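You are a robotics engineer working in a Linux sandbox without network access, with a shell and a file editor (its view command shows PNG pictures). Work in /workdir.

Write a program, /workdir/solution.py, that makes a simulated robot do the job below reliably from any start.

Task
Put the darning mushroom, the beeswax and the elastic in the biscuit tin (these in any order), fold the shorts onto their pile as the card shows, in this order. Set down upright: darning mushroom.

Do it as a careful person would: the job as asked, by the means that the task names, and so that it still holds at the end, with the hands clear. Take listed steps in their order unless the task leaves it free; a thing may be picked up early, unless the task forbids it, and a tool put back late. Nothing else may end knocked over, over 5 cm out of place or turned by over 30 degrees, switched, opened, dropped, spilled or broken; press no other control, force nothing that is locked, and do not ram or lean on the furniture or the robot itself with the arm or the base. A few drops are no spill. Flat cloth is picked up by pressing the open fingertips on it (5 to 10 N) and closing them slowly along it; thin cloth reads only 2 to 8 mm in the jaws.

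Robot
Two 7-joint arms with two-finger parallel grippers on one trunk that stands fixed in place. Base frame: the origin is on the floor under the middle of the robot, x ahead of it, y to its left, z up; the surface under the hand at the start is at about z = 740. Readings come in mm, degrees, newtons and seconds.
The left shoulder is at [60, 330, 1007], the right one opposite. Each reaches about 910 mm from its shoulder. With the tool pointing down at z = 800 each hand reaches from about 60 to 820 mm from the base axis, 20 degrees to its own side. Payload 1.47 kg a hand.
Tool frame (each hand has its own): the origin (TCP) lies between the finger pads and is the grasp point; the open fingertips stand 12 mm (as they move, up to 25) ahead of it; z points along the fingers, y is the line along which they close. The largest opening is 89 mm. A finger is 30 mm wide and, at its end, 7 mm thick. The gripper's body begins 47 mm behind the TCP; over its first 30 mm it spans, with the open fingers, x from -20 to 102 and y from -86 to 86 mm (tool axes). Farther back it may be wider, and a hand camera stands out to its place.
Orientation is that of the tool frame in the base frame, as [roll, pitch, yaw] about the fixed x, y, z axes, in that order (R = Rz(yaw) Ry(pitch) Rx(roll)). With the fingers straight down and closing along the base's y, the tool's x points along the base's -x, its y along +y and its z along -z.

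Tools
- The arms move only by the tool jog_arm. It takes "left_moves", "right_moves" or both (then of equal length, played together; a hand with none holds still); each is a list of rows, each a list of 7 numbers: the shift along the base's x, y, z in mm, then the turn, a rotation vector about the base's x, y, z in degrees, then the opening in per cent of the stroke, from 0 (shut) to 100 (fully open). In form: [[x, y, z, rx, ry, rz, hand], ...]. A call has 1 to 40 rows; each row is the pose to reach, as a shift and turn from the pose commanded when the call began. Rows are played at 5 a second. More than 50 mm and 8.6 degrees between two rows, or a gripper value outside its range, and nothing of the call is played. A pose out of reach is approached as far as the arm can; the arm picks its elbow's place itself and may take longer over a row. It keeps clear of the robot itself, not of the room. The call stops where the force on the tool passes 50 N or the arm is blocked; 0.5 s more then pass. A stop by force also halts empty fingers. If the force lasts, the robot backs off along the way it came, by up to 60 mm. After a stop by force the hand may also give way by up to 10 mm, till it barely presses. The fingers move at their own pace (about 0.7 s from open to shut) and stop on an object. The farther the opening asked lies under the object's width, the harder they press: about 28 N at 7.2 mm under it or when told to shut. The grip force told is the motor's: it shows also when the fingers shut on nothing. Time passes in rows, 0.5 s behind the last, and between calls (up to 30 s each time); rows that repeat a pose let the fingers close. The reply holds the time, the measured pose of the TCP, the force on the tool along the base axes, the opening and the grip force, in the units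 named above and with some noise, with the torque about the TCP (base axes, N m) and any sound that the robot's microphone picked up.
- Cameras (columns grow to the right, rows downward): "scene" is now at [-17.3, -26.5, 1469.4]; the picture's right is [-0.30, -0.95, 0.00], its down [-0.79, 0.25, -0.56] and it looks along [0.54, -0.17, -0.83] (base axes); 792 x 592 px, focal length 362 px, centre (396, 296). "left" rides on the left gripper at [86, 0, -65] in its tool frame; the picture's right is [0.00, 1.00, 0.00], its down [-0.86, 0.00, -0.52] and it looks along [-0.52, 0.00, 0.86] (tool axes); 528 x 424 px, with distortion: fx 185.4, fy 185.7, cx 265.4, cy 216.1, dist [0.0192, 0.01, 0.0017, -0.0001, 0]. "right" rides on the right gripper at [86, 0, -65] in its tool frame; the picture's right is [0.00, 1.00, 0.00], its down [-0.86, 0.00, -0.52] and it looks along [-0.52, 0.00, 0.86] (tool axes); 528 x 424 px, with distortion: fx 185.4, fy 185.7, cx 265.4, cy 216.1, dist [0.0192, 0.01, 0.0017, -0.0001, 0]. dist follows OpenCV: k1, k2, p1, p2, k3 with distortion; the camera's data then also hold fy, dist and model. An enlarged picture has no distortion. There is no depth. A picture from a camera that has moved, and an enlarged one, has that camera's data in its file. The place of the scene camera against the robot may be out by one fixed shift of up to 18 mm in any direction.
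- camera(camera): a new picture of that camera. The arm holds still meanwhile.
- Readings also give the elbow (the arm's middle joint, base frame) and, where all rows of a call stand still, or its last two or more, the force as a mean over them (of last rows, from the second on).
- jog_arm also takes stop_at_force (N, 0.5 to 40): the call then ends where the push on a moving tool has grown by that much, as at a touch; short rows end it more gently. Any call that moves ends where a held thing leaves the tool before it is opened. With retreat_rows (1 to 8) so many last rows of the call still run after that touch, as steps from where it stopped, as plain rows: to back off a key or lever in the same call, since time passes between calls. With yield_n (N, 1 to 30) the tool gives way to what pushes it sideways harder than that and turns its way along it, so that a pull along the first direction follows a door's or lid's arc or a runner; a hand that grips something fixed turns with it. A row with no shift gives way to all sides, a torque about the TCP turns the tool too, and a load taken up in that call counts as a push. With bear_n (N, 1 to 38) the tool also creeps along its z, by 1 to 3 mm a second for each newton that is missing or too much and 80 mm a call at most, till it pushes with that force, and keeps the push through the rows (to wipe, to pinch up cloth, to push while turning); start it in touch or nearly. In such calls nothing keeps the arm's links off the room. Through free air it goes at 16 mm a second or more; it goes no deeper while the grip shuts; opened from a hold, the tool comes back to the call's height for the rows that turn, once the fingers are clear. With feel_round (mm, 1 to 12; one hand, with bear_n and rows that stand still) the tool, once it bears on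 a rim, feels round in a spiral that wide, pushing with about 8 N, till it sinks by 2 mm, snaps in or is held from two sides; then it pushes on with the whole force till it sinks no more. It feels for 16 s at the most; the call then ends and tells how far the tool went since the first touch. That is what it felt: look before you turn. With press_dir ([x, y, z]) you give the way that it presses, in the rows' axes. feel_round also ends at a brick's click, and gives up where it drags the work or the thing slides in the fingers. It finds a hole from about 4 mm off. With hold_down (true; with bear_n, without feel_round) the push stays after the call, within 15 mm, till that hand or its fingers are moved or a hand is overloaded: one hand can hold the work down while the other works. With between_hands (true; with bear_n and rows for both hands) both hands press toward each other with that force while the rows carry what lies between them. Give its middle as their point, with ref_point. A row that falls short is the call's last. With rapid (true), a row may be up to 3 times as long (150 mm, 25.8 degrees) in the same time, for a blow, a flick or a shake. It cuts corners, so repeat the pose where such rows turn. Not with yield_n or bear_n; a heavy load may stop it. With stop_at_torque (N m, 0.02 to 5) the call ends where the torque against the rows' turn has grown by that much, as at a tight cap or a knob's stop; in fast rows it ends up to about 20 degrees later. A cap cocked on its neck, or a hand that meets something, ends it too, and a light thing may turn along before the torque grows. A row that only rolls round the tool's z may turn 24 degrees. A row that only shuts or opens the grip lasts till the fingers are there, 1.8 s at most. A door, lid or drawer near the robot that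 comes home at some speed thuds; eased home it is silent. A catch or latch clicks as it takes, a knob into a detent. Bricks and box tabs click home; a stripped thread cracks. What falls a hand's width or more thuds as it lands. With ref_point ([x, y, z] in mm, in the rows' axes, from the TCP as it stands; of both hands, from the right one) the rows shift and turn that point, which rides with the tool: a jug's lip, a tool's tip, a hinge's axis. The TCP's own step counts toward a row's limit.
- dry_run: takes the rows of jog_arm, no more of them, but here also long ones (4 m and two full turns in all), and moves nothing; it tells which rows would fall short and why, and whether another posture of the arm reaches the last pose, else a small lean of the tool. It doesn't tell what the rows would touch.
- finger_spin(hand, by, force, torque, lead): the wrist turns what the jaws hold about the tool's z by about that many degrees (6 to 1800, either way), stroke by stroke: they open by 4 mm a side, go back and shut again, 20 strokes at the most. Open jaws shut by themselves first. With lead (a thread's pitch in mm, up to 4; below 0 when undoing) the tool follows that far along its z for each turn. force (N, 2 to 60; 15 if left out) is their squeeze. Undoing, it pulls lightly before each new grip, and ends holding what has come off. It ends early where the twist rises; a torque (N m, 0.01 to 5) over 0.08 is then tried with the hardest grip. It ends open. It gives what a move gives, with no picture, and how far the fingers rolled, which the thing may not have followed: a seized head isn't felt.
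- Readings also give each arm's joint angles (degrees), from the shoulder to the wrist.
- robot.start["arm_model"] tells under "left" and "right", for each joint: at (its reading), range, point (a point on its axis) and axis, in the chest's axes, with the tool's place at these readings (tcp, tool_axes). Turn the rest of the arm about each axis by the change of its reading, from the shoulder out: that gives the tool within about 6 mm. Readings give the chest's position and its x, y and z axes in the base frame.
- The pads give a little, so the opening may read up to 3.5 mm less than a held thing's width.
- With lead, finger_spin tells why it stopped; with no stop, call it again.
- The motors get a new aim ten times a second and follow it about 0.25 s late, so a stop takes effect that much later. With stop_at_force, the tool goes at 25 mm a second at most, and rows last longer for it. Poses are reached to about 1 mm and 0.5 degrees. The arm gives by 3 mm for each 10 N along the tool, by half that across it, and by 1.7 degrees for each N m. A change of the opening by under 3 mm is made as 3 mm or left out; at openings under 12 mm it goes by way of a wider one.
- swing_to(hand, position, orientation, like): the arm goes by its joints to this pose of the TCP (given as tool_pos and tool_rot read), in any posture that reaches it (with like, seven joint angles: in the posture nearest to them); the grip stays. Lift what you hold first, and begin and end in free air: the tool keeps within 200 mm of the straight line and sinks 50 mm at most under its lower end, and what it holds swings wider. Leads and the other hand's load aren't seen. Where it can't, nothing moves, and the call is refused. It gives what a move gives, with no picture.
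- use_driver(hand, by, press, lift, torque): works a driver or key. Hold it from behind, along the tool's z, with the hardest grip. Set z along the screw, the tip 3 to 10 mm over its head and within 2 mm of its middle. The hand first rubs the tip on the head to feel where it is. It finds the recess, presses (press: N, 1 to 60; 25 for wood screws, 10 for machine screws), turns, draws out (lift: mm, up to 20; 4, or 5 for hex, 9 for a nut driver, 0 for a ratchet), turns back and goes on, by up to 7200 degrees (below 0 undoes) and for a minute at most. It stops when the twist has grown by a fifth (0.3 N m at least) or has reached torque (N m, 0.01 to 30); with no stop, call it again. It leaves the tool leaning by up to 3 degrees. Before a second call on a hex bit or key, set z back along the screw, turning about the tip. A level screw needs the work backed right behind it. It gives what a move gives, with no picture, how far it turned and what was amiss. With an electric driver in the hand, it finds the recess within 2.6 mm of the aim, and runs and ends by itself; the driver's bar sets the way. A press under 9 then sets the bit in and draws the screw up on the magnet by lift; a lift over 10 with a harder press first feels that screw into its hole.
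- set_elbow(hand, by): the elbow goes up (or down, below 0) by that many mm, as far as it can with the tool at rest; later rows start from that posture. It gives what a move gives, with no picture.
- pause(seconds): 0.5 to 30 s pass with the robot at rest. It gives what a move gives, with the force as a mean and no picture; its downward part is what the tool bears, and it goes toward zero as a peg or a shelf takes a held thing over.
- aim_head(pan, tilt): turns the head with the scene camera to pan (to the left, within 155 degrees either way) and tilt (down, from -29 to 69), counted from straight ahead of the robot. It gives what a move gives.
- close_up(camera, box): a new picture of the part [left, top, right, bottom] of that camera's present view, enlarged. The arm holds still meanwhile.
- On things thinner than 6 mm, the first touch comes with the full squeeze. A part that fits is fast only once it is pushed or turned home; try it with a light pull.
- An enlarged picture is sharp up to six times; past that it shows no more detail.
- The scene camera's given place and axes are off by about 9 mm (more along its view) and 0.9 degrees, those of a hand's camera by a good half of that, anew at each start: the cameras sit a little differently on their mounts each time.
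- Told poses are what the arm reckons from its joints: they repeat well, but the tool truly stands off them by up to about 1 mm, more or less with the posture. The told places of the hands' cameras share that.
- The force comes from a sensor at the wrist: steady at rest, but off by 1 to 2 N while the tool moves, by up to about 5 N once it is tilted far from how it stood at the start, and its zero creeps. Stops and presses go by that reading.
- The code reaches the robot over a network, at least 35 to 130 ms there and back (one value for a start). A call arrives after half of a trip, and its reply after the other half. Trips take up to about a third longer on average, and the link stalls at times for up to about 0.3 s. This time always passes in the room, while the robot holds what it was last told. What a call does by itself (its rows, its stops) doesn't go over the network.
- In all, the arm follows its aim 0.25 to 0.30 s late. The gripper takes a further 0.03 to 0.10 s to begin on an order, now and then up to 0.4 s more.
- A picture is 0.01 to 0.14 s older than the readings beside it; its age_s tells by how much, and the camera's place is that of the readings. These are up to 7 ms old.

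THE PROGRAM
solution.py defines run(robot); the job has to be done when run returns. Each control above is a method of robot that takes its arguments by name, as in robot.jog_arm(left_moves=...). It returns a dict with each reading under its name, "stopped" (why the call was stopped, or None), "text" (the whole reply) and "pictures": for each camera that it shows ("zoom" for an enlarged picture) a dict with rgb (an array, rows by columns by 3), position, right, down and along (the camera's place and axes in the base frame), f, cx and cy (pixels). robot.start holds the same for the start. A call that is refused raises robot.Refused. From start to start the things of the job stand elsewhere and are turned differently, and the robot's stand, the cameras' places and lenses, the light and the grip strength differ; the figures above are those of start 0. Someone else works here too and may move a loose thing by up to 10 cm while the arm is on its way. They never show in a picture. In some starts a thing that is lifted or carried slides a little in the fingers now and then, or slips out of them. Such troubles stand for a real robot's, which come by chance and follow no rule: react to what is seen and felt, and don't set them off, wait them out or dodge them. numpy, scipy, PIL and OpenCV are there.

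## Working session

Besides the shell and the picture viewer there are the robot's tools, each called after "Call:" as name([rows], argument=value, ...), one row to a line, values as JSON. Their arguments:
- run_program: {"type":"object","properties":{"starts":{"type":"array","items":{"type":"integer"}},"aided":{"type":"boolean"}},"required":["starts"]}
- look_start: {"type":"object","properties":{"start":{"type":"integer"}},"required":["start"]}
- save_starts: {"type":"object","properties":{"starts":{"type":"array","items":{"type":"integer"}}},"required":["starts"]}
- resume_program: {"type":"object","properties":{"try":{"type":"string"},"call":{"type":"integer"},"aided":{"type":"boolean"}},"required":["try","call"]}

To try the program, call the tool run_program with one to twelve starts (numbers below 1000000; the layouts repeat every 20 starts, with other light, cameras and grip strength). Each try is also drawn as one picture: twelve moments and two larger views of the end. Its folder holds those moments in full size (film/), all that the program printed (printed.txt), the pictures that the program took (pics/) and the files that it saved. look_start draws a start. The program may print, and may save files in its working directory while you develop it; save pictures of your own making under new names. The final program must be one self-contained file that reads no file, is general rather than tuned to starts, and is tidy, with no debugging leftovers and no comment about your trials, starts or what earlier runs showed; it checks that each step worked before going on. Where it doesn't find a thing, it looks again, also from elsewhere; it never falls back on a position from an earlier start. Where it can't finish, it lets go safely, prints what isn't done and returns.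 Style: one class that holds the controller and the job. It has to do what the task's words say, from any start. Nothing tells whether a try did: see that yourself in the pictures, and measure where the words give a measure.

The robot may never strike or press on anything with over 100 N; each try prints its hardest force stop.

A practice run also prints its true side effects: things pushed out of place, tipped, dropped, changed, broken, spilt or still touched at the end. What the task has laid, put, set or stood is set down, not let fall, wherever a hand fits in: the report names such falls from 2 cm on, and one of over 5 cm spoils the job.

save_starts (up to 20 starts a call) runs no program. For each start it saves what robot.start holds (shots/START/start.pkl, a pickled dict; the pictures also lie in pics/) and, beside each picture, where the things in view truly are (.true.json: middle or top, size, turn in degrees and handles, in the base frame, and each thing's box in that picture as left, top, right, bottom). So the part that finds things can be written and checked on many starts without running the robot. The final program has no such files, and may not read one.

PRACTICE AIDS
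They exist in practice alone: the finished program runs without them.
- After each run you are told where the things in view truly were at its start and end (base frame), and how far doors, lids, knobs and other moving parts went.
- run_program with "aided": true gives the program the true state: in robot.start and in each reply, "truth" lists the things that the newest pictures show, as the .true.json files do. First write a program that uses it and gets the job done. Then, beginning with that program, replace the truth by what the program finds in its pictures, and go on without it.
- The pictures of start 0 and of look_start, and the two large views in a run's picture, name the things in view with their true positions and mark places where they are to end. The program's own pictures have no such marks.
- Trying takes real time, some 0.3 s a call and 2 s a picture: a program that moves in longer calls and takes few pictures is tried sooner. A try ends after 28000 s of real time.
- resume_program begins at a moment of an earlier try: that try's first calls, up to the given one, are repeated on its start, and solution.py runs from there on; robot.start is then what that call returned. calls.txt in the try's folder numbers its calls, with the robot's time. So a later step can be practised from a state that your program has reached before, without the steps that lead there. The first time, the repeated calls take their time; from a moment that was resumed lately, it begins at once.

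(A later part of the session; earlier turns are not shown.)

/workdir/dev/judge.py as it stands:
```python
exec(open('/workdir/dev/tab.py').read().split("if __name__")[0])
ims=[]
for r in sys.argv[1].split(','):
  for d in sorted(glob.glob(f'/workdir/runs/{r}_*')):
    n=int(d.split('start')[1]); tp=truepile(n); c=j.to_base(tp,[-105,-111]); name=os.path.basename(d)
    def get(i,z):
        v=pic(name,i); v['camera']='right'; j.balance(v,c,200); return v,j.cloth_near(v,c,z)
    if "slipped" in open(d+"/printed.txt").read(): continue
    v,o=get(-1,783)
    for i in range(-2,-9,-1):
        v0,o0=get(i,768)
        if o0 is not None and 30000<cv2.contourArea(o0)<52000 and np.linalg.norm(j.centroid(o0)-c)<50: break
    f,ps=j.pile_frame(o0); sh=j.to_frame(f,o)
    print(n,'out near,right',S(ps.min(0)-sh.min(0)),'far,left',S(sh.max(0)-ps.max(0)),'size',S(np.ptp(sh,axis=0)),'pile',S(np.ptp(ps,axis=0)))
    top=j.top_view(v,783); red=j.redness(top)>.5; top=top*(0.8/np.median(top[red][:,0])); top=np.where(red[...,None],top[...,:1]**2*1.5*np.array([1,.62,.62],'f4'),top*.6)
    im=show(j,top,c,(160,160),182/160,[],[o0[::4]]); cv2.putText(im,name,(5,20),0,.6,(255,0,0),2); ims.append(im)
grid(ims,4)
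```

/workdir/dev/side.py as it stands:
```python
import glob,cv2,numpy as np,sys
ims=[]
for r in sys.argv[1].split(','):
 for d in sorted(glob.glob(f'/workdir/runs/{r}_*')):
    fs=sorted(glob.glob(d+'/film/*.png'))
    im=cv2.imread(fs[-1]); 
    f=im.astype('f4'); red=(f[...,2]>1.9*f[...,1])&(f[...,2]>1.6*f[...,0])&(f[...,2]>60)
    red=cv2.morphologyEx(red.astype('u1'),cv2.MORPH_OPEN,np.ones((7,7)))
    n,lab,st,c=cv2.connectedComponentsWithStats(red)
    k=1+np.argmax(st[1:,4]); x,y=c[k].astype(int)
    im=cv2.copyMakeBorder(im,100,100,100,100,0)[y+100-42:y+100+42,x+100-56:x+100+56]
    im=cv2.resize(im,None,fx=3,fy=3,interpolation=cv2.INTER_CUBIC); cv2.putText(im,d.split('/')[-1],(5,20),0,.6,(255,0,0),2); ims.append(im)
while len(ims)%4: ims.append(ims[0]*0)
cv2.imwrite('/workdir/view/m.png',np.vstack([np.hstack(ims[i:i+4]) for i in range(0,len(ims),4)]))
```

Call:
run_program(starts=[504,508,512,513,514,515,517,518,501,519,502,510])

```text
start 504: the program ran to its end; ended at 271 s after 151 calls; force stops 0; side effects: none; picture: runs/092_start504/film.png
truly, at the start (base frame, mm): darning mushroom middle [608.0, 285.0, 768.0], turned 149.0 degrees; biscuit tin top [695.0, 155.0, 744.0], turned -90.0 degrees; beeswax middle [559.0, 102.0, 750.0], turned -147.0 degrees; elastic middle [446.0, 79.0, 753.0], turned -108.0 degrees; red shorts middle [659.0, -230.0, 743.0], its own corners (two of the hem, then the upper outer ends) [[478.0, 10.0, 748.0], [478.0, -470.0, 748.0], [842.0, -378.0, 748.0], [841.0, -86.0, 752.0]], the middle of its top edge [842.0, -230.0, 742.0], 100% lying open; biscuit tin middle [695.0, 155.0, 757.0], turned -90.0 degrees
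truly, at the end (base frame, mm): darning mushroom middle [665.0, 185.0, 772.0], turned -96.0 degrees; biscuit tin top [695.0, 155.0, 744.0], turned -90.0 degrees; beeswax middle [661.0, 127.0, 754.0], turned -91.0 degrees; elastic middle [730.0, 141.0, 756.0], turned 36.0 degrees; red shorts middle [569.0, -588.0, 780.0], its own corners (two of the hem, then the upper outer ends) [[628.0, -704.0, 771.0], [635.0, -702.0, 777.0], [681.0, -627.0, 773.0], [678.0, -637.0, 785.0]], the middle of its top edge [682.0, -490.0, 784.0], 31% lying open; folded red shorts middle [577.0, -605.0, 763.0], turned -89.0 degrees; folded red shorts middle [563.0, -618.0, 747.0], turned -91.0 degrees
Done: the things are in the tin and the shorts lie folded on their pile.

start 508: the program ran to its end; ended at 272 s after 154 calls; force stops 0; side effects: none; picture: runs/092_start508/film.png
truly, at the start (base frame, mm): darning mushroom middle [416.0, 80.0, 768.0], turned -116.0 degrees; biscuit tin top [595.0, 105.0, 744.0], turned -90.0 degrees; beeswax middle [556.0, 234.0, 750.0], turned 142.0 degrees; elastic middle [344.0, -22.0, 753.0], turned 81.0 degrees; red shorts middle [559.0, -280.0, 743.0], its own corners (two of the hem, then the upper outer ends) [[378.0, -40.0, 748.0], [378.0, -520.0, 748.0], [742.0, -428.0, 748.0], [741.0, -136.0, 752.0]], the middle of its top edge [742.0, -280.0, 742.0], 100% lying open; biscuit tin middle [595.0, 105.0, 757.0], turned -90.0 degrees
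truly, at the end (base frame, mm): darning mushroom middle [574.0, 129.0, 772.0], turned -150.0 degrees; biscuit tin top [595.0, 105.0, 744.0], turned -90.0 degrees; beeswax middle [561.0, 71.0, 754.0], turned 90.0 degrees; elastic middle [637.0, 93.0, 756.0], turned 63.0 degrees; red shorts middle [465.0, -643.0, 780.0], its own corners (two of the hem, then the upper outer ends) [[521.0, -759.0, 772.0], [538.0, -757.0, 776.0], [583.0, -667.0, 773.0], [578.0, -683.0, 786.0]], the middle of its top edge [570.0, -535.0, 786.0], 32% lying open; folded red shorts middle [473.0, -659.0, 763.0], turned -85.0 degrees; folded red shorts middle [460.0, -672.0, 747.0], turned -88.0 degrees
Done: the things are in the tin and the shorts lie folded on their pile.

start 512: the program ran to its end; ended at 264 s after 151 calls; force stops 0; side effects: none; picture: runs/092_start512/film.png
truly, at the start (base frame, mm): darning mushroom middle [375.0, 107.0, 768.0], turned -42.0 degrees; biscuit tin top [545.0, 105.0, 744.0], turned -90.0 degrees; beeswax middle [301.0, -12.0, 750.0], turned -109.0 degrees; elastic middle [418.0, 204.0, 753.0], turned -129.0 degrees; red shorts middle [509.0, -280.0, 743.0], its own corners (two of the hem, then the upper outer ends) [[328.0, -40.0, 748.0], [328.0, -520.0, 748.0], [692.0, -428.0, 748.0], [691.0, -136.0, 752.0]], the middle of its top edge [692.0, -280.0, 742.0], 100% lying open; biscuit tin middle [545.0, 105.0, 757.0], turned -90.0 degrees
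truly, at the end (base frame, mm): darning mushroom middle [523.0, 128.0, 772.0], turned -76.0 degrees; biscuit tin top [545.0, 105.0, 744.0], turned -90.0 degrees; beeswax middle [521.0, 70.0, 754.0], turned 0.0 degrees; elastic middle [587.0, 90.0, 756.0], turned 179.0 degrees; red shorts middle [496.0, -647.0, 781.0], its own corners (two of the hem, then the upper outer ends) [[545.0, -763.0, 772.0], [557.0, -764.0, 777.0], [606.0, -692.0, 774.0], [605.0, -700.0, 786.0]], the middle of its top edge [614.0, -554.0, 784.0], 31% lying open; folded red shorts middle [508.0, -667.0, 763.0], turned -92.0 degrees; folded red shorts middle [492.0, -675.0, 747.0], turned -94.0 degrees
Done: the things are in the tin and the shorts lie folded on their pile.

start 513: the program ran to its end; ended at 282 s after 153 calls; force stops 0; side effects: none; picture: runs/092_start513/film.png
truly, at the start (base frame, mm): darning mushroom middle [368.0, 395.0, 768.0], turned 82.0 degrees; biscuit tin top [595.0, 255.0, 744.0], turned -90.0 degrees; beeswax middle [451.0, 305.0, 750.0], turned 122.0 degrees; elastic middle [339.0, 233.0, 753.0], turned 135.0 degrees; red shorts middle [559.0, -130.0, 743.0], its own corners (two of the hem, then the upper outer ends) [[378.0, 110.0, 748.0], [378.0, -370.0, 748.0], [742.0, -278.0, 748.0], [741.0, 15.0, 752.0]], the middle of its top edge [742.0, -130.0, 742.0], 100% lying open; biscuit tin middle [595.0, 255.0, 757.0], turned -90.0 degrees
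truly, at the end (base frame, mm): darning mushroom middle [579.0, 283.0, 772.0], turned -179.0 degrees; biscuit tin top [595.0, 255.0, 744.0], turned -90.0 degrees; beeswax middle [563.0, 227.0, 754.0], turned 90.0 degrees; elastic middle [629.0, 242.0, 756.0], turned -96.0 degrees; red shorts middle [603.0, -513.0, 780.0], its own corners (two of the hem, then the upper outer ends) [[598.0, -638.0, 772.0], [611.0, -648.0, 778.0], [680.0, -600.0, 773.0], [681.0, -604.0, 789.0]], the middle of its top edge [749.0, -475.0, 782.0], 32% lying open; folded red shorts middle [606.0, -533.0, 763.0], turned -114.0 degrees; folded red shorts middle [599.0, -519.0, 747.0], turned -117.0 degrees; biscuit tin middle [595.0, 255.0, 757.0], turned -90.0 degrees
Done: the things are in the tin and the shorts lie folded on their pile.

start 514: the program ran to its end; ended at 301 s after 164 calls; force stops 0; side effects: none; picture: runs/092_start514/film.png
truly, at the start (base frame, mm): darning mushroom middle [576.0, 313.0, 768.0], turned -131.0 degrees; biscuit tin top [645.0, 155.0, 744.0], turned -90.0 degrees; beeswax middle [502.0, 151.0, 750.0], turned -29.0 degrees; elastic middle [437.0, 67.0, 753.0], turned 105.0 degrees; red shorts middle [609.0, -230.0, 743.0], its own corners (two of the hem, then the upper outer ends) [[428.0, 10.0, 748.0], [428.0, -470.0, 748.0], [792.0, -378.0, 748.0], [791.0, -86.0, 752.0]], the middle of its top edge [792.0, -230.0, 742.0], 100% lying open; biscuit tin middle [645.0, 155.0, 757.0], turned -90.0 degrees
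truly, at the end (base frame, mm): darning mushroom middle [671.0, 124.0, 772.0], turned -18.0 degrees; biscuit tin top [645.0, 155.0, 744.0], turned -90.0 degrees; beeswax middle [681.0, 187.0, 754.0], turned -89.0 degrees; elastic middle [606.0, 166.0, 756.0], turned -110.0 degrees; red shorts middle [543.0, -624.0, 781.0], its own corners (two of the hem, then the upper outer ends) [[578.0, -740.0, 772.0], [596.0, -744.0, 778.0], [656.0, -675.0, 773.0], [648.0, -678.0, 792.0]], the middle of its top edge [665.0, -533.0, 782.0], 31% lying open; folded red shorts middle [548.0, -638.0, 763.0], turned -92.0 degrees; folded red shorts middle [532.0, -646.0, 747.0], turned -95.0 degrees
Done: the things are in the tin and the shorts lie folded on their pile.

start 515: the program ran to its end; ended at 279 s after 153 calls; force stops 0; side effects: none; picture: runs/092_start515/film.png
truly, at the start (base frame, mm): darning mushroom middle [434.0, 315.0, 768.0], turned 157.0 degrees; biscuit tin top [645.0, 255.0, 744.0], turned -90.0 degrees; beeswax middle [482.0, 150.0, 750.0], turned 31.0 degrees; elastic middle [411.0, 188.0, 753.0], turned 30.0 degrees; red shorts middle [609.0, -130.0, 743.0], its own corners (two of the hem, then the upper outer ends) [[428.0, 110.0, 748.0], [428.0, -370.0, 748.0], [792.0, -278.0, 748.0], [791.0, 14.0, 752.0]], the middle of its top edge [792.0, -130.0, 742.0], 100% lying open; biscuit tin middle [645.0, 255.0, 757.0], turned -90.0 degrees
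truly, at the end (base frame, mm): darning mushroom middle [625.0, 279.0, 772.0], turned -95.0 degrees; biscuit tin top [645.0, 255.0, 744.0], turned -90.0 degrees; beeswax middle [613.0, 223.0, 754.0], turned 90.0 degrees; elastic middle [684.0, 241.0, 756.0], turned 163.0 degrees; red shorts middle [558.0, -518.0, 780.0], its own corners (two of the hem, then the upper outer ends) [[647.0, -621.0, 775.0], [659.0, -603.0, 776.0], [679.0, -512.0, 772.0], [677.0, -523.0, 788.0]], the middle of its top edge [627.0, -385.0, 785.0], 32% lying open; folded red shorts middle [567.0, -531.0, 763.0], turned -68.0 degrees; folded red shorts middle [551.0, -536.0, 747.0], turned -71.0 degrees
Done: the things are in the tin and the shorts lie folded on their pile.

start 517: the program ran to its end; ended at 301 s after 156 calls; force stops 0; side effects: none; picture: runs/092_start517/film.png
truly, at the start (base frame, mm): darning mushroom middle [492.0, 324.0, 768.0], turned 0.0 degrees; biscuit tin top [545.0, 155.0, 744.0], turned -90.0 degrees; beeswax middle [368.0, 285.0, 750.0], turned 178.0 degrees; elastic middle [356.0, 171.0, 753.0], turned 140.0 degrees; red shorts middle [509.0, -230.0, 743.0], its own corners (two of the hem, then the upper outer ends) [[328.0, 10.0, 748.0], [328.0, -470.0, 748.0], [692.0, -378.0, 748.0], [691.0, -86.0, 752.0]], the middle of its top edge [692.0, -230.0, 742.0], 100% lying open; biscuit tin middle [545.0, 155.0, 757.0], turned -90.0 degrees; card middle [800.0, -105.0, 873.0], turned -89.0 degrees
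truly, at the end (base frame, mm): darning mushroom middle [519.0, 177.0, 772.0], turned 112.0 degrees; biscuit tin top [545.0, 155.0, 744.0], turned -90.0 degrees; beeswax middle [513.0, 120.0, 754.0], turned 90.0 degrees; elastic middle [587.0, 141.0, 756.0], turned -82.0 degrees; red shorts middle [477.0, -637.0, 781.0], its own corners (two of the hem, then the upper outer ends) [[581.0, -716.0, 771.0], [592.0, -711.0, 778.0], [595.0, -621.0, 774.0], [595.0, -625.0, 789.0]], the middle of its top edge [529.0, -494.0, 781.0], 31% lying open; folded red shorts middle [491.0, -645.0, 763.0], turned -61.0 degrees; folded red shorts middle [471.0, -646.0, 747.0], turned -63.0 degrees
Done: the things are in the tin and the shorts lie folded on their pile.

start 518: the program ran to its end; ended at 281 s after 152 calls; force stops 0; side effects: none; picture: runs/092_start518/film.png
truly, at the start (base frame, mm): darning mushroom middle [530.0, 160.0, 768.0], turned 20.0 degrees; biscuit tin top [695.0, 105.0, 744.0], turned -90.0 degrees; beeswax middle [531.0, 12.0, 750.0], turned 127.0 degrees; elastic middle [450.0, 3.0, 753.0], turned -93.0 degrees; red shorts middle [659.0, -280.0, 743.0], its own corners (two of the hem, then the upper outer ends) [[478.0, -40.0, 748.0], [478.0, -520.0, 748.0], [842.0, -428.0, 748.0], [841.0, -136.0, 752.0]], the middle of its top edge [842.0, -280.0, 742.0], 100% lying open; biscuit tin middle [695.0, 105.0, 757.0], turned -90.0 degrees; folded red shorts middle [581.0, -676.0, 763.0], turned -80.0 degrees
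truly, at the end (base frame, mm): darning mushroom middle [719.0, 82.0, 772.0], turned -30.0 degrees; biscuit tin top [695.0, 105.0, 744.0], turned -90.0 degrees; beeswax middle [727.0, 138.0, 754.0], turned 90.0 degrees; elastic middle [653.0, 116.0, 756.0], turned 57.0 degrees; red shorts middle [574.0, -661.0, 780.0], its own corners (two of the hem, then the upper outer ends) [[627.0, -762.0, 772.0], [657.0, -767.0, 781.0], [695.0, -682.0, 773.0], [688.0, -685.0, 791.0]], the middle of its top edge [668.0, -542.0, 783.0], 32% lying open; folded red shorts middle [581.0, -676.0, 763.0], turned -80.0 degrees; folded red shorts middle [570.0, -686.0, 747.0], turned -82.0 degrees
Done: the things are in the tin and the shorts lie folded on their pile.

start 501: the program ran to its end; ended at 260 s after 153 calls; force stops 0; side effects: none; picture: runs/092_start501/film.png
truly, at the start (base frame, mm): darning mushroom middle [408.0, 166.0, 768.0], turned 1.0 degrees; biscuit tin top [529.0, 319.0, 744.0], turned 142.0 degrees; beeswax middle [580.0, 140.0, 750.0], turned 11.0 degrees; elastic middle [369.0, 298.0, 753.0], turned -14.0 degrees; red shorts middle [559.0, -130.0, 743.0], its own corners (two of the hem, then the upper outer ends) [[378.0, 110.0, 748.0], [378.0, -370.0, 748.0], [742.0, -278.0, 748.0], [741.0, 14.0, 752.0]], the middle of its top edge [742.0, -130.0, 742.0], 100% lying open
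truly, at the end (base frame, mm): darning mushroom middle [560.0, 320.0, 772.0], turned 9.0 degrees; biscuit tin top [529.0, 319.0, 744.0], turned 142.0 degrees; beeswax middle [522.0, 364.0, 754.0], turned 142.0 degrees; elastic middle [499.0, 294.0, 756.0], turned -26.0 degrees; red shorts middle [587.0, -519.0, 780.0], its own corners (two of the hem, then the upper outer ends) [[637.0, -628.0, 772.0], [663.0, -624.0, 775.0], [702.0, -557.0, 775.0], [704.0, -553.0, 789.0]], the middle of its top edge [698.0, -412.0, 778.0], 32% lying open; biscuit tin middle [529.0, 319.0, 757.0], turned 142.0 degrees; folded red shorts middle [602.0, -535.0, 763.0], turned -85.0 degrees; folded red shorts middle [589.0, -548.0, 747.0], turned -88.0 degrees
Done: the things are in the tin and the shorts lie folded on their pile.

start 519: the program ran to its end; ended at 274 s after 154 calls; force stops 0; side effects: none; picture: runs/092_start519/film.png
truly, at the start (base frame, mm): darning mushroom middle [497.0, 266.0, 768.0], turned -176.0 degrees; biscuit tin top [645.0, 255.0, 744.0], turned -90.0 degrees; beeswax middle [542.0, 137.0, 750.0], turned -46.0 degrees; elastic middle [414.0, 146.0, 753.0], turned 134.0 degrees; red shorts middle [609.0, -130.0, 743.0], its own corners (two of the hem, then the upper outer ends) [[428.0, 110.0, 748.0], [428.0, -370.0, 748.0], [792.0, -278.0, 748.0], [791.0, 14.0, 752.0]], the middle of its top edge [792.0, -130.0, 742.0], 100% lying open; biscuit tin middle [645.0, 255.0, 757.0], turned -90.0 degrees
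truly, at the end (base frame, mm): darning mushroom middle [667.0, 230.0, 772.0], turned -57.0 degrees; biscuit tin top [645.0, 255.0, 744.0], turned -90.0 degrees; beeswax middle [679.0, 288.0, 754.0], turned -90.0 degrees; elastic middle [605.0, 267.0, 756.0], turned -118.0 degrees; red shorts middle [599.0, -524.0, 780.0], its own corners (two of the hem, then the upper outer ends) [[691.0, -618.0, 772.0], [707.0, -609.0, 776.0], [720.0, -514.0, 774.0], [717.0, -516.0, 789.0]], the middle of its top edge [658.0, -383.0, 779.0], 32% lying open; folded red shorts middle [614.0, -535.0, 763.0], turned -65.0 degrees; folded red shorts middle [596.0, -538.0, 747.0], turned -68.0 degrees
Done: the things are in the tin and the shorts lie folded on their pile.

start 502: the program ran to its end; ended at 276 s after 152 calls; force stops 0; side effects: none; picture: runs/092_start502/film.png
truly, at the start (base frame, mm): darning mushroom middle [488.0, 239.0, 768.0], turned 158.0 degrees; biscuit tin top [695.0, 105.0, 744.0], turned -90.0 degrees; beeswax middle [434.0, -74.0, 750.0], turned -160.0 degrees; elastic middle [474.0, 158.0, 753.0], turned 10.0 degrees; red shorts middle [659.0, -280.0, 743.0], its own corners (two of the hem, then the upper outer ends) [[478.0, -40.0, 748.0], [478.0, -520.0, 748.0], [842.0, -428.0, 748.0], [841.0, -136.0, 752.0]], the middle of its top edge [842.0, -280.0, 742.0], 100% lying open; biscuit tin middle [695.0, 105.0, 757.0], turned -90.0 degrees
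truly, at the end (base frame, mm): darning mushroom middle [723.0, 78.0, 772.0], turned 101.0 degrees; biscuit tin top [695.0, 105.0, 744.0], turned -90.0 degrees; beeswax middle [727.0, 135.0, 754.0], turned -90.0 degrees; elastic middle [654.0, 117.0, 756.0], turned 143.0 degrees; red shorts middle [716.0, -696.0, 784.0], its own corners (two of the hem, then the upper outer ends) [[745.0, -777.0, 772.0], [757.0, -817.0, 776.0], [811.0, -771.0, 774.0], [805.0, -779.0, 789.0]], the middle of its top edge [852.0, -641.0, 786.0], 29% lying open
Done: the things are in the tin and the shorts lie folded on their pile.

start 510: the program ran to its end; ended at 280 s after 158 calls; force stops 0; side effects: none; picture: runs/092_start510/film.png
truly, at the start (base frame, mm): darning mushroom middle [455.0, 72.0, 768.0], turned 166.0 degrees; biscuit tin top [645.0, 55.0, 744.0], turned -90.0 degrees; beeswax middle [415.0, 178.0, 750.0], turned -81.0 degrees; elastic middle [482.0, -42.0, 753.0], turned -82.0 degrees; red shorts middle [609.0, -330.0, 743.0], its own corners (two of the hem, then the upper outer ends) [[428.0, -90.0, 748.0], [428.0, -570.0, 748.0], [792.0, -478.0, 748.0], [791.0, -186.0, 752.0]], the middle of its top edge [792.0, -330.0, 742.0], 100% lying open; biscuit tin middle [645.0, 55.0, 757.0], turned -90.0 degrees
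truly, at the end (base frame, mm): darning mushroom middle [656.0, 30.0, 772.0], turned -141.0 degrees; biscuit tin top [645.0, 55.0, 744.0], turned -90.0 degrees; beeswax middle [680.0, 84.0, 754.0], turned -90.0 degrees; elastic middle [603.0, 66.0, 756.0], turned -110.0 degrees; red shorts middle [615.0, -705.0, 782.0], its own corners (two of the hem, then the upper outer ends) [[676.0, -788.0, 772.0], [682.0, -823.0, 773.0], [724.0, -749.0, 774.0], [721.0, -753.0, 795.0]], the middle of its top edge [728.0, -608.0, 782.0], 30% lying open; folded red shorts middle [624.0, -723.0, 763.0], turned -88.0 degrees; folded red shorts middle [610.0, -737.0, 747.0], turned -91.0 degrees
Done: the things are in the tin and the shorts lie folded on their pile.
```

```bash
cd /workdir && python3 dev/judge.py 092 && python3 dev/side.py 092; cat runs/092_start502/printed.txt; ls runs/092_start502
```

```text
501 out near,right [6,-4] far,left [-1,2] size [221,225] pile [216,226]
502 out near,right [-2,-6] far,left [-1,-2] size [213,214] pile [216,222]
504 out near,right [-2,1] far,left [1,3] size [215,231] pile [216,227]
508 out near,right [-1,4] far,left [0,3] size [218,238] pile [220,231]
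510 out near,right [0,-6] far,left [-1,-1] size [215,218] pile [216,226]
512 out near,right [2,-5] far,left [-3,1] size [210,218] pile [211,222]
513 out near,right [2,0] far,left [-1,2] size [216,227] pile [215,225]
514 out near,right [-1,0] far,left [4,-2] size [215,220] pile [211,222]
515 out near,right [-2,5] far,left [3,2] size [213,232] pile [213,224]
517 out near,right [0,5] far,left [-1,-2] size [203,220] pile [205,217]
518 out near,right [-2,0] far,left [2,-2] size [211,221] pile [212,223]
519 out near,right [0,8] far,left [-3,-1] size [204,225] pile [207,218]
Done: the things are in the tin and the shorts lie folded on their pile.
calls.txt
film
film.png
pics
printed.txt
solution.py
```

View /workdir/view/o.png

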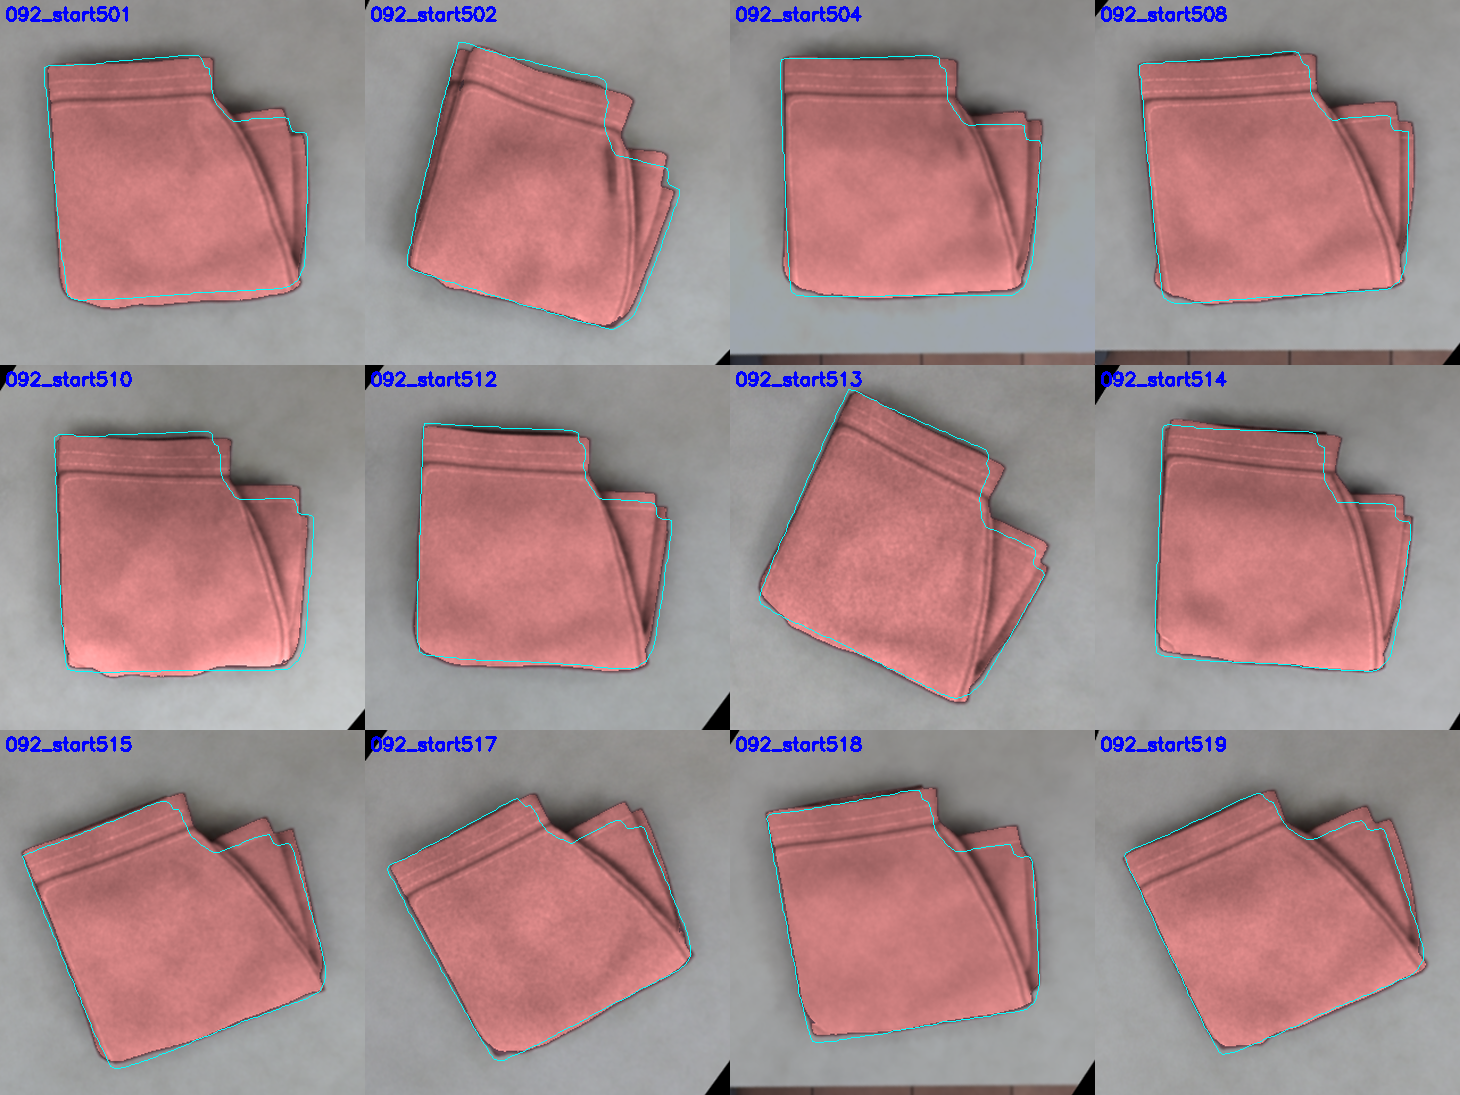

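View /workdir/view/m.png

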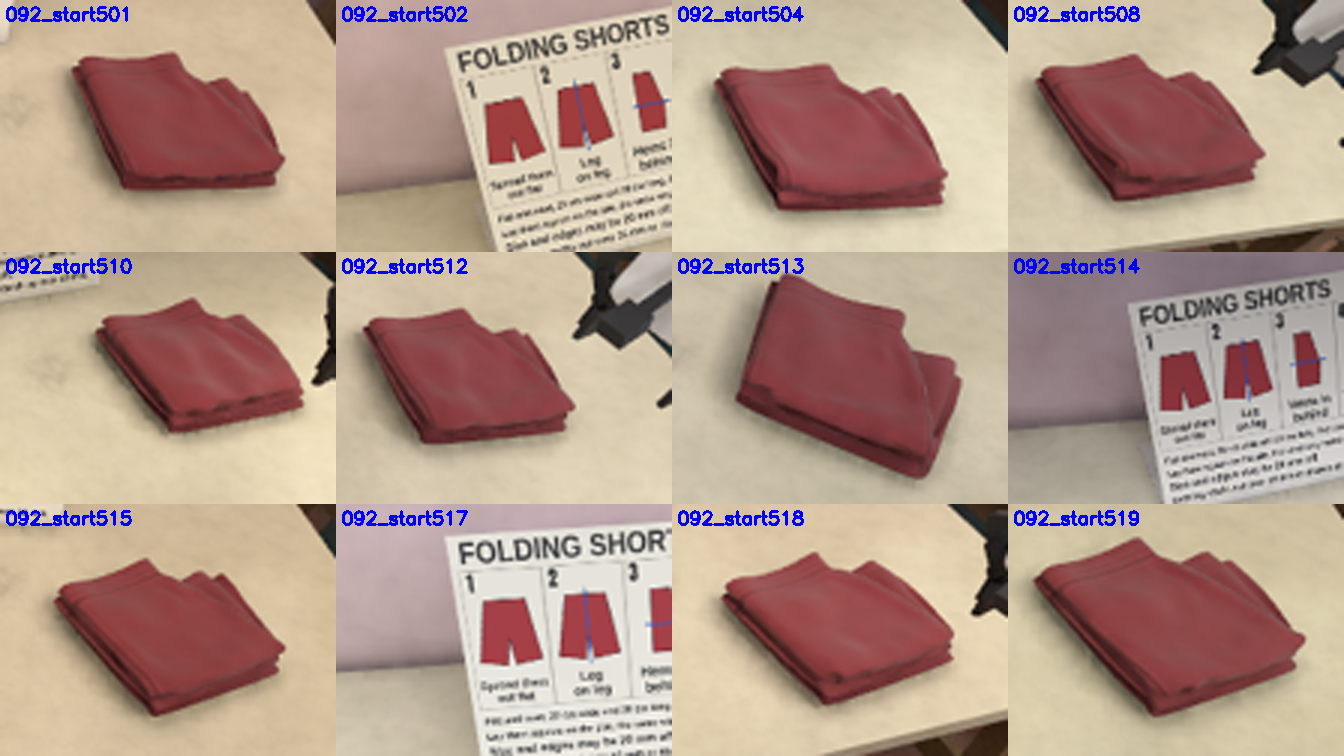

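```bash
cd /workdir && head -c 1500 runs/092_start514/calls.txt; echo; python3 - <<'E'
import glob,re,difflib
def seq(d):
    out=[]
    for l in open(d+'/calls.txt'):
        m=re.search(r'(jog_arm|swing_to|close_up|camera|pause|aim_head)',l)
        if m: out.append((m.group(1),l.strip()))
    return out
ref=seq('runs/092_start504')
for d in sorted(glob.glob('runs/09[12]_*')):
    s=seq(d); k=[a for a,_ in s]
    print(d[5:],len(s),'swing',k.count('swing_to'),'close',k.count('close_up'),'jog',k.count('jog_arm'), ''.join(a[0] for a in k))
E
```

```text
1 2.8 s swing_to
2 5.9 s swing_to
3 6.0 s close_up
4 6.3 s close_up
5 8.9 s swing_to
6 9.1 s close_up
7 12.0 s swing_to
8 12.1 s close_up
9 15.2 s swing_to
10 16.7 s swing_to
11 16.9 s close_up
12 19.5 s swing_to
13 19.6 s close_up
14 22.2 s swing_to
15 23.4 s close_up
16 26.0 s swing_to
17 26.1 s close_up
18 27.8 s swing_to
19 27.9 s close_up
20 32.5 s jog_arm
21 32.5 s close_up
22 33.5 s jog_arm
23 37.1 s jog_arm
24 39.2 s jog_arm
25 40.6 s jog_arm
26 41.6 s jog_arm
27 42.7 s jog_arm
28 44.1 s jog_arm
29 47.7 s swing_to
30 47.8 s close_up
31 52.5 s jog_arm
32 52.6 s close_up
33 53.5 s jog_arm
34 57.1 s jog_arm
35 59.0 s jog_arm
36 60.4 s jog_arm
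37 63.0 s jog_arm
38 63.1 s close_up
39 65.0 s jog_arm
40 67.9 s jog_arm
41 69.3 s jog_arm
42 70.4 s jog_arm
43 71.4 s jog_arm
44 73.6 s swing_to
45 73.7 s close_up
46 75.4 s swing_to
47 75.5 s close_up
48 77.5 s jog_arm
49 77.6 s close_up
50 78.6 s jog_arm
51 82.2 s jog_arm
52 84.3 s jog_arm
53 85.7 s jog_arm
54 90.4 s jog_arm
55 90.5 s close_up
56 92.4 s jog_arm
57 95.3 s jog_arm
58 96.8 s jog_arm
59 98.0 s jog_arm
60 99.0 s jog_arm
61 102.8 s swing_to
62 102.9 s close_up
63 104.2 s swing_to
64 104.3 s close_up
65 106.3 s jog_arm
66 106.4 s close_up
67 107.4 s jog_arm
68 110.0 s jog_arm
69 112.0 s jog_arm
70 113.5 s jog_arm
71 117.4 s jog_arm
72 117.5 s close_up
73 119.4 s jog_arm
74 122.3 s jog_arm
75 123.7 s jog_arm
76 124.8 s jog_arm
77 125.8 s jog_arm
78 129.8 s swing_to
79 129.9 s close_up
80 130.8 s jog_arm
81 133.4 s swing_
091_start461 153 swing 26 close 29 jog 97 ssccscscsscscscscscjcjjjjjcjjjjjscscjcjjjjjcjjjjjscscjcjjjjjcjjjjjscjsccsscjjjjjjjjcjjjjjjsjscjscscscjjjjjjpjjjsjjjjjjjjjjjjjjjjjjjjjjjjjjjjjjjjjjjjjjscs
091_start479 153 swing 26 close 29 jog 97 ssccscscsscscscscscjcjjjjjcjjjjjscscjcjjjjjcjjjjjscscjcjjjjjcjjjjjscjsccsscjjjjjjjjcjjjjjjsjscjscscscjjjjjjpjjjsjjjjjjjjjjjjjjjjjjjjjjjjjjjjjjjjjjjjjjscs
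091_start480 153 swing 26 close 29 jog 97 ssccscscsscscscscscjcjjjjjcjjjjjscscjcjjjjjcjjjjjscscjcjjjjjcjjjjjscjsccsscjjjjjjjjcjjjjjjsjscjscscscjjjjjjpjjjsjjjjjjjjjjjjjjjjjjjjjjjjjjjjjjjjjjjjjjscs
091_start482 152 swing 26 close 29 jog 96 ssccscscsscscscscscjcjjjjjcjjjjjscscjcjjjjjcjjjjjscscjcjjjjjcjjjjjscsccsscjjjjjjjjcjjjjjjsjscjscscscjjjjjjpjjjsjjjjjjjjjjjjjjjjjjjjjjjjjjjjjjjjjjjjjjscs
091_start483 153 swing 26 close 29 jog 97 ssccscscsscscscscscjcjjjjjcjjjjjscscjcjjjjjcjjjjjscscjcjjjjjcjjjjjscjsccsscjjjjjjjjcjjjjjjsjscjscscscjjjjjjpjjjsjjjjjjjjjjjjjjjjjjjjjjjjjjjjjjjjjjjjjjscs
091_start485 152 swing 26 close 29 jog 96 ssccscscsscscscscscjcjjjjjcjjjjjscscjcjjjjjcjjjjjscscjcjjjjjcjjjjjscsccsscjjjjjjjjcjjjjjjsjscjscscscjjjjjjpjjjsjjjjjjjjjjjjjjjjjjjjjjjjjjjjjjjjjjjjjjscs
091_start486 153 swing 26 close 29 jog 97 ssccscscsscscscscscjcjjjjjcjjjjjscscjcjjjjjcjjjjjscscjcjjjjjcjjjjjscjsccsscjjjjjjjjcjjjjjjsjscjscscscjjjjjjpjjjsjjjjjjjjjjjjjjjjjjjjjjjjjjjjjjjjjjjjjjscs
091_start487 159 swing 27 close 31 jog 100 ssccscscsscscscscscjcjjjjjcjjjjjscscjcjjjjjcjjjjjscscjcjjscjcjjjjjcjjjjjscjsccsscjjjjjjjjcjjjjjjsjscjscscscjjjjjjpjjjsjjjjjjjjjjjjjjjjjjjjjjjjjjjjjjjjjjjjjjscs
091_start489 164 swing 27 close 31 jog 105 ssccscscsscscscscscjcjjjjjcjjjjjscscjcjjjjjjjscjcjjjjjcjjjjjscscjcjjjjjcjjjjjscjsccsscjjjjjjjjcjjjjjjsjscjscscscjjjjjjpjjjsjjjjjjjjjjjjjjjjjjjjjjjjjjjjjjjjjjjjjjscs
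091_start490 164 swing 27 close 31 jog 105 ssccscscsscscscscscjcjjjjjjjscjcjjjjjcjjjjjscscjcjjjjjcjjjjjscscjcjjjjjcjjjjjscjsccsscjjjjjjjjcjjjjjjsjscjscscscjjjjjjpjjjsjjjjjjjjjjjjjjjjjjjjjjjjjjjjjjjjjjjjjjscs
091_start491 154 swing 26 close 29 jog 98 ssccscscsscscscscscjcjjjjjcjjjjjscscjcjjjjjjcjjjjjscscjcjjjjjcjjjjjscjsccsscjjjjjjjjcjjjjjjsjscjscscscjjjjjjpjjjsjjjjjjjjjjjjjjjjjjjjjjjjjjjjjjjjjjjjjjscs
091_start496 154 swing 26 close 29 jog 98 ssccscscsscscscscscjcjjjjjcjjjjjscscjcjjjjjjcjjjjjscscjcjjjjjcjjjjjscjsccsscjjjjjjjjcjjjjjjsjscjscscscjjjjjjpjjjsjjjjjjjjjjjjjjjjjjjjjjjjjjjjjjjjjjjjjjscs
092_start501 153 swing 26 close 29 jog 97 ssccscscsscscscscscjcjjjjjcjjjjjscscjcjjjjjcjjjjjscscjcjjjjjcjjjjjscjsccsscjjjjjjjjcjjjjjjsjscjscscscjjjjjjpjjjsjjjjjjjjjjjjjjjjjjjjjjjjjjjjjjjjjjjjjjscs
092_start502 152 swing 26 close 29 jog 96 ssccscscsscscscscscjcjjjjjcjjjjjscscjcjjjjjcjjjjjscscjcjjjjjcjjjjjscsccsscjjjjjjjjcjjjjjjsjscjscscscjjjjjjpjjjsjjjjjjjjjjjjjjjjjjjjjjjjjjjjjjjjjjjjjjscs
092_start504 151 swing 26 close 29 jog 95 ssccscscsscscscscscjcjjjjjcjjjjjscscjcjjjjjcjjjjjscscjcjjjjjcjjjjjscjsccsscjjjjjjcjjjjjjsjscjscscscjjjjjjpjjjsjjjjjjjjjjjjjjjjjjjjjjjjjjjjjjjjjjjjjjscs
092_start508 154 swing 26 close 29 jog 98 ssccscscsscscscscscjcjjjjjcjjjjjscscjcjjjjjjcjjjjjscscjcjjjjjcjjjjjscjsccsscjjjjjjjjcjjjjjjsjscjscscscjjjjjjpjjjsjjjjjjjjjjjjjjjjjjjjjjjjjjjjjjjjjjjjjjscs
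092_start510 158 swing 27 close 31 jog 99 ssccscscsscscscscscjcjjjjjcjjjjjscscjcjjscjcjjjjjcjjjjjscscjcjjjjjcjjjjjscsccsscjjjjjjjjcjjjjjjsjscjscscscjjjjjjpjjjsjjjjjjjjjjjjjjjjjjjjjjjjjjjjjjjjjjjjjjscs
092_start512 151 swing 26 close 29 jog 95 ssccscscsscscscscscjcjjjjjcjjjjjscscjcjjjjjcjjjjjscscjcjjjjjcjjjjjscjsccsscjjjjjjcjjjjjjsjscjscscscjjjjjjpjjjsjjjjjjjjjjjjjjjjjjjjjjjjjjjjjjjjjjjjjjscs
092_start513 153 swing 26 close 29 jog 97 ssccscscsscscscscscjcjjjjjcjjjjjscscjcjjjjjcjjjjjscscjcjjjjjcjjjjjscjsccsscjjjjjjjjcjjjjjjsjscjscscscjjjjjjpjjjsjjjjjjjjjjjjjjjjjjjjjjjjjjjjjjjjjjjjjjscs
092_start514 164 swing 27 close 31 jog 105 ssccscscsscscscscscjcjjjjjjjscjcjjjjjcjjjjjscscjcjjjjjcjjjjjscscjcjjjjjcjjjjjscjsccsscjjjjjjjjcjjjjjjsjscjscscscjjjjjjpjjjsjjjjjjjjjjjjjjjjjjjjjjjjjjjjjjjjjjjjjjscs
092_start515 153 swing 26 close 29 jog 97 ssccscscsscscscscscjcjjjjjcjjjjjscscjcjjjjjcjjjjjscscjcjjjjjcjjjjjscjsccsscjjjjjjjjcjjjjjjsjscjscscscjjjjjjpjjjsjjjjjjjjjjjjjjjjjjjjjjjjjjjjjjjjjjjjjjscs
092_start517 156 swing 26 close 29 jog 100 ssccscscsscscscscscjcjjjjjcjjjjjscscjcjjjjjcjjjjjscscjcjjjjjcjjjjjscjsccsscjjjjjjjjcjjjjjjsjscjscscscjjjjjjpjjjsjjjjjjjjjjjjjjjjjjjjjjjjjjjjjjjjjjjjjjjjjscs
092_start518 152 swing 26 close 29 jog 96 ssccscscsscscscscscjcjjjjjcjjjjjscscjcjjjjjcjjjjjscscjcjjjjjcjjjjjscsccsscjjjjjjjjcjjjjjjsjscjscscscjjjjjjpjjjsjjjjjjjjjjjjjjjjjjjjjjjjjjjjjjjjjjjjjjscs
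092_start519 154 swing 26 close 29 jog 98 ssccscscsscscscscscjcjjjjjcjjjjjscscjcjjjjjjcjjjjjscscjcjjjjjcjjjjjscjsccsscjjjjjjjjcjjjjjjsjscjscscscjjjjjjpjjjsjjjjjjjjjjjjjjjjjjjjjjjjjjjjjjjjjjjjjjscs
```

View /workdir/runs/092_start502/film.png

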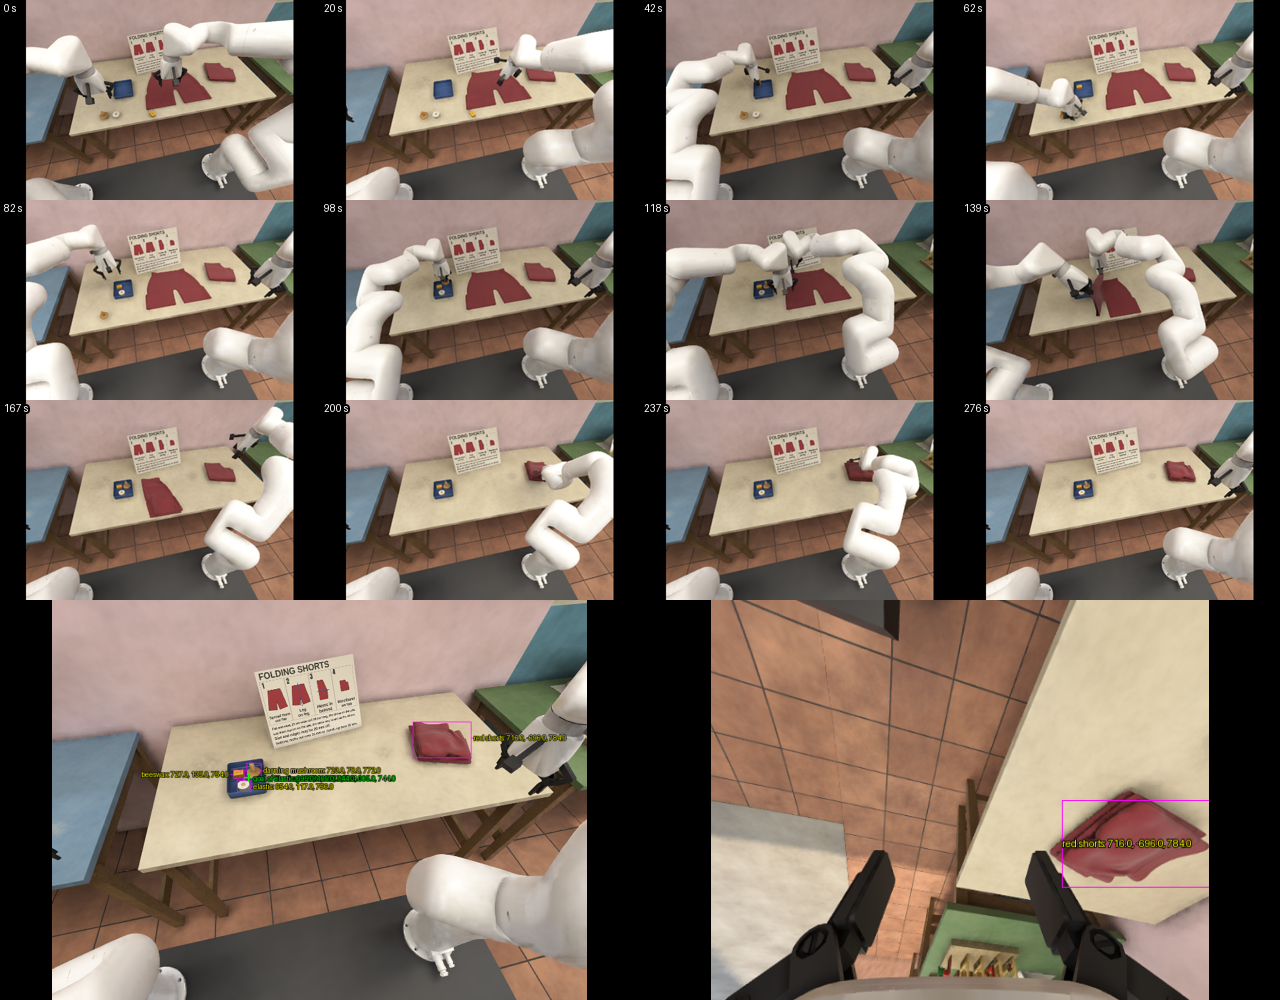

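```bash
cd /workdir && ls runs/092_start502/film runs/092_start502/pics | head -60; python3 - <<'E'
import cv2,glob,numpy as np
ims=[]
for d in ['092_start502','092_start510','091_start482','092_start504']:
    f=sorted(glob.glob(f'runs/{d}/pics/*.png'))[-1]
    im=cv2.imread(f); im=cv2.resize(im,(600,int(600*im.shape[0]/im.shape[1]))); c=np.zeros((560,600,3),'u1'); c[:min(560,im.shape[0])]=im[:560]
    cv2.putText(c,d,(5,20),0,.7,(255,0,0),2); ims.append(c)
cv2.imwrite('view/a.png',np.vstack([np.hstack(ims[:2]),np.hstack(ims[2:])]))
rows=[]
for d,idx in [('092_start514',(7,8,9,10)),('092_start510',(10,11,12,13)),('091_start490',(7,8,9,10)),('091_start489',(10,11,12,13)),('091_start487',(13,14,15,16))]:
    fs=[f for f in sorted(glob.glob(f'runs/{d}/pics/*.png')) if 'zoom' in f]
    r=[]
    for i in idx:
        im=cv2.resize(cv2.imread(fs[i+1]),(330,265)); cv2.putText(im,d[-3:]+' '+fs[i+1].split('/')[-1],(5,20),0,.6,(255,0,0),2); r.append(im)
    rows.append(np.hstack(r))
cv2.imwrite('view/b.png',np.vstack(rows))
E
```

```text
runs/092_start502/film:
00_0s.png
01_20s.png
02_42s.png
03_62s.png
04_82s.png
05_98s.png
06_118s.png
07_139s.png
08_167s.png
09_200s.png
10_237s.png
11_276s.png

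runs/092_start502/pics:
000_left.json
000_left.png
000_right.json
000_right.png
000_scene.json
000_scene.png
004_zoom.json
004_zoom.png
005_zoom.json
005_zoom.png
007_zoom.json
007_zoom.png
010_zoom.json
010_zoom.png
013_zoom.json
013_zoom.png
016_zoom.json
016_zoom.png
018_zoom.json
018_zoom.png
021_zoom.json
021_zoom.png
023_zoom.json
023_zoom.png
025_zoom.json
025_zoom.png
033_zoom.json
033_zoom.png
041_zoom.json
041_zoom.png
044_zoom.json
044_zoom.png
046_zoom.json
046_zoom.png
054_zoom.json
054_zoom.png
063_zoom.json
063_zoom.png
065_zoom.json
065_zoom.png
067_zoom.json
067_zoom.png
076_zoom.json
076_zoom.png
084_zoom.json
```

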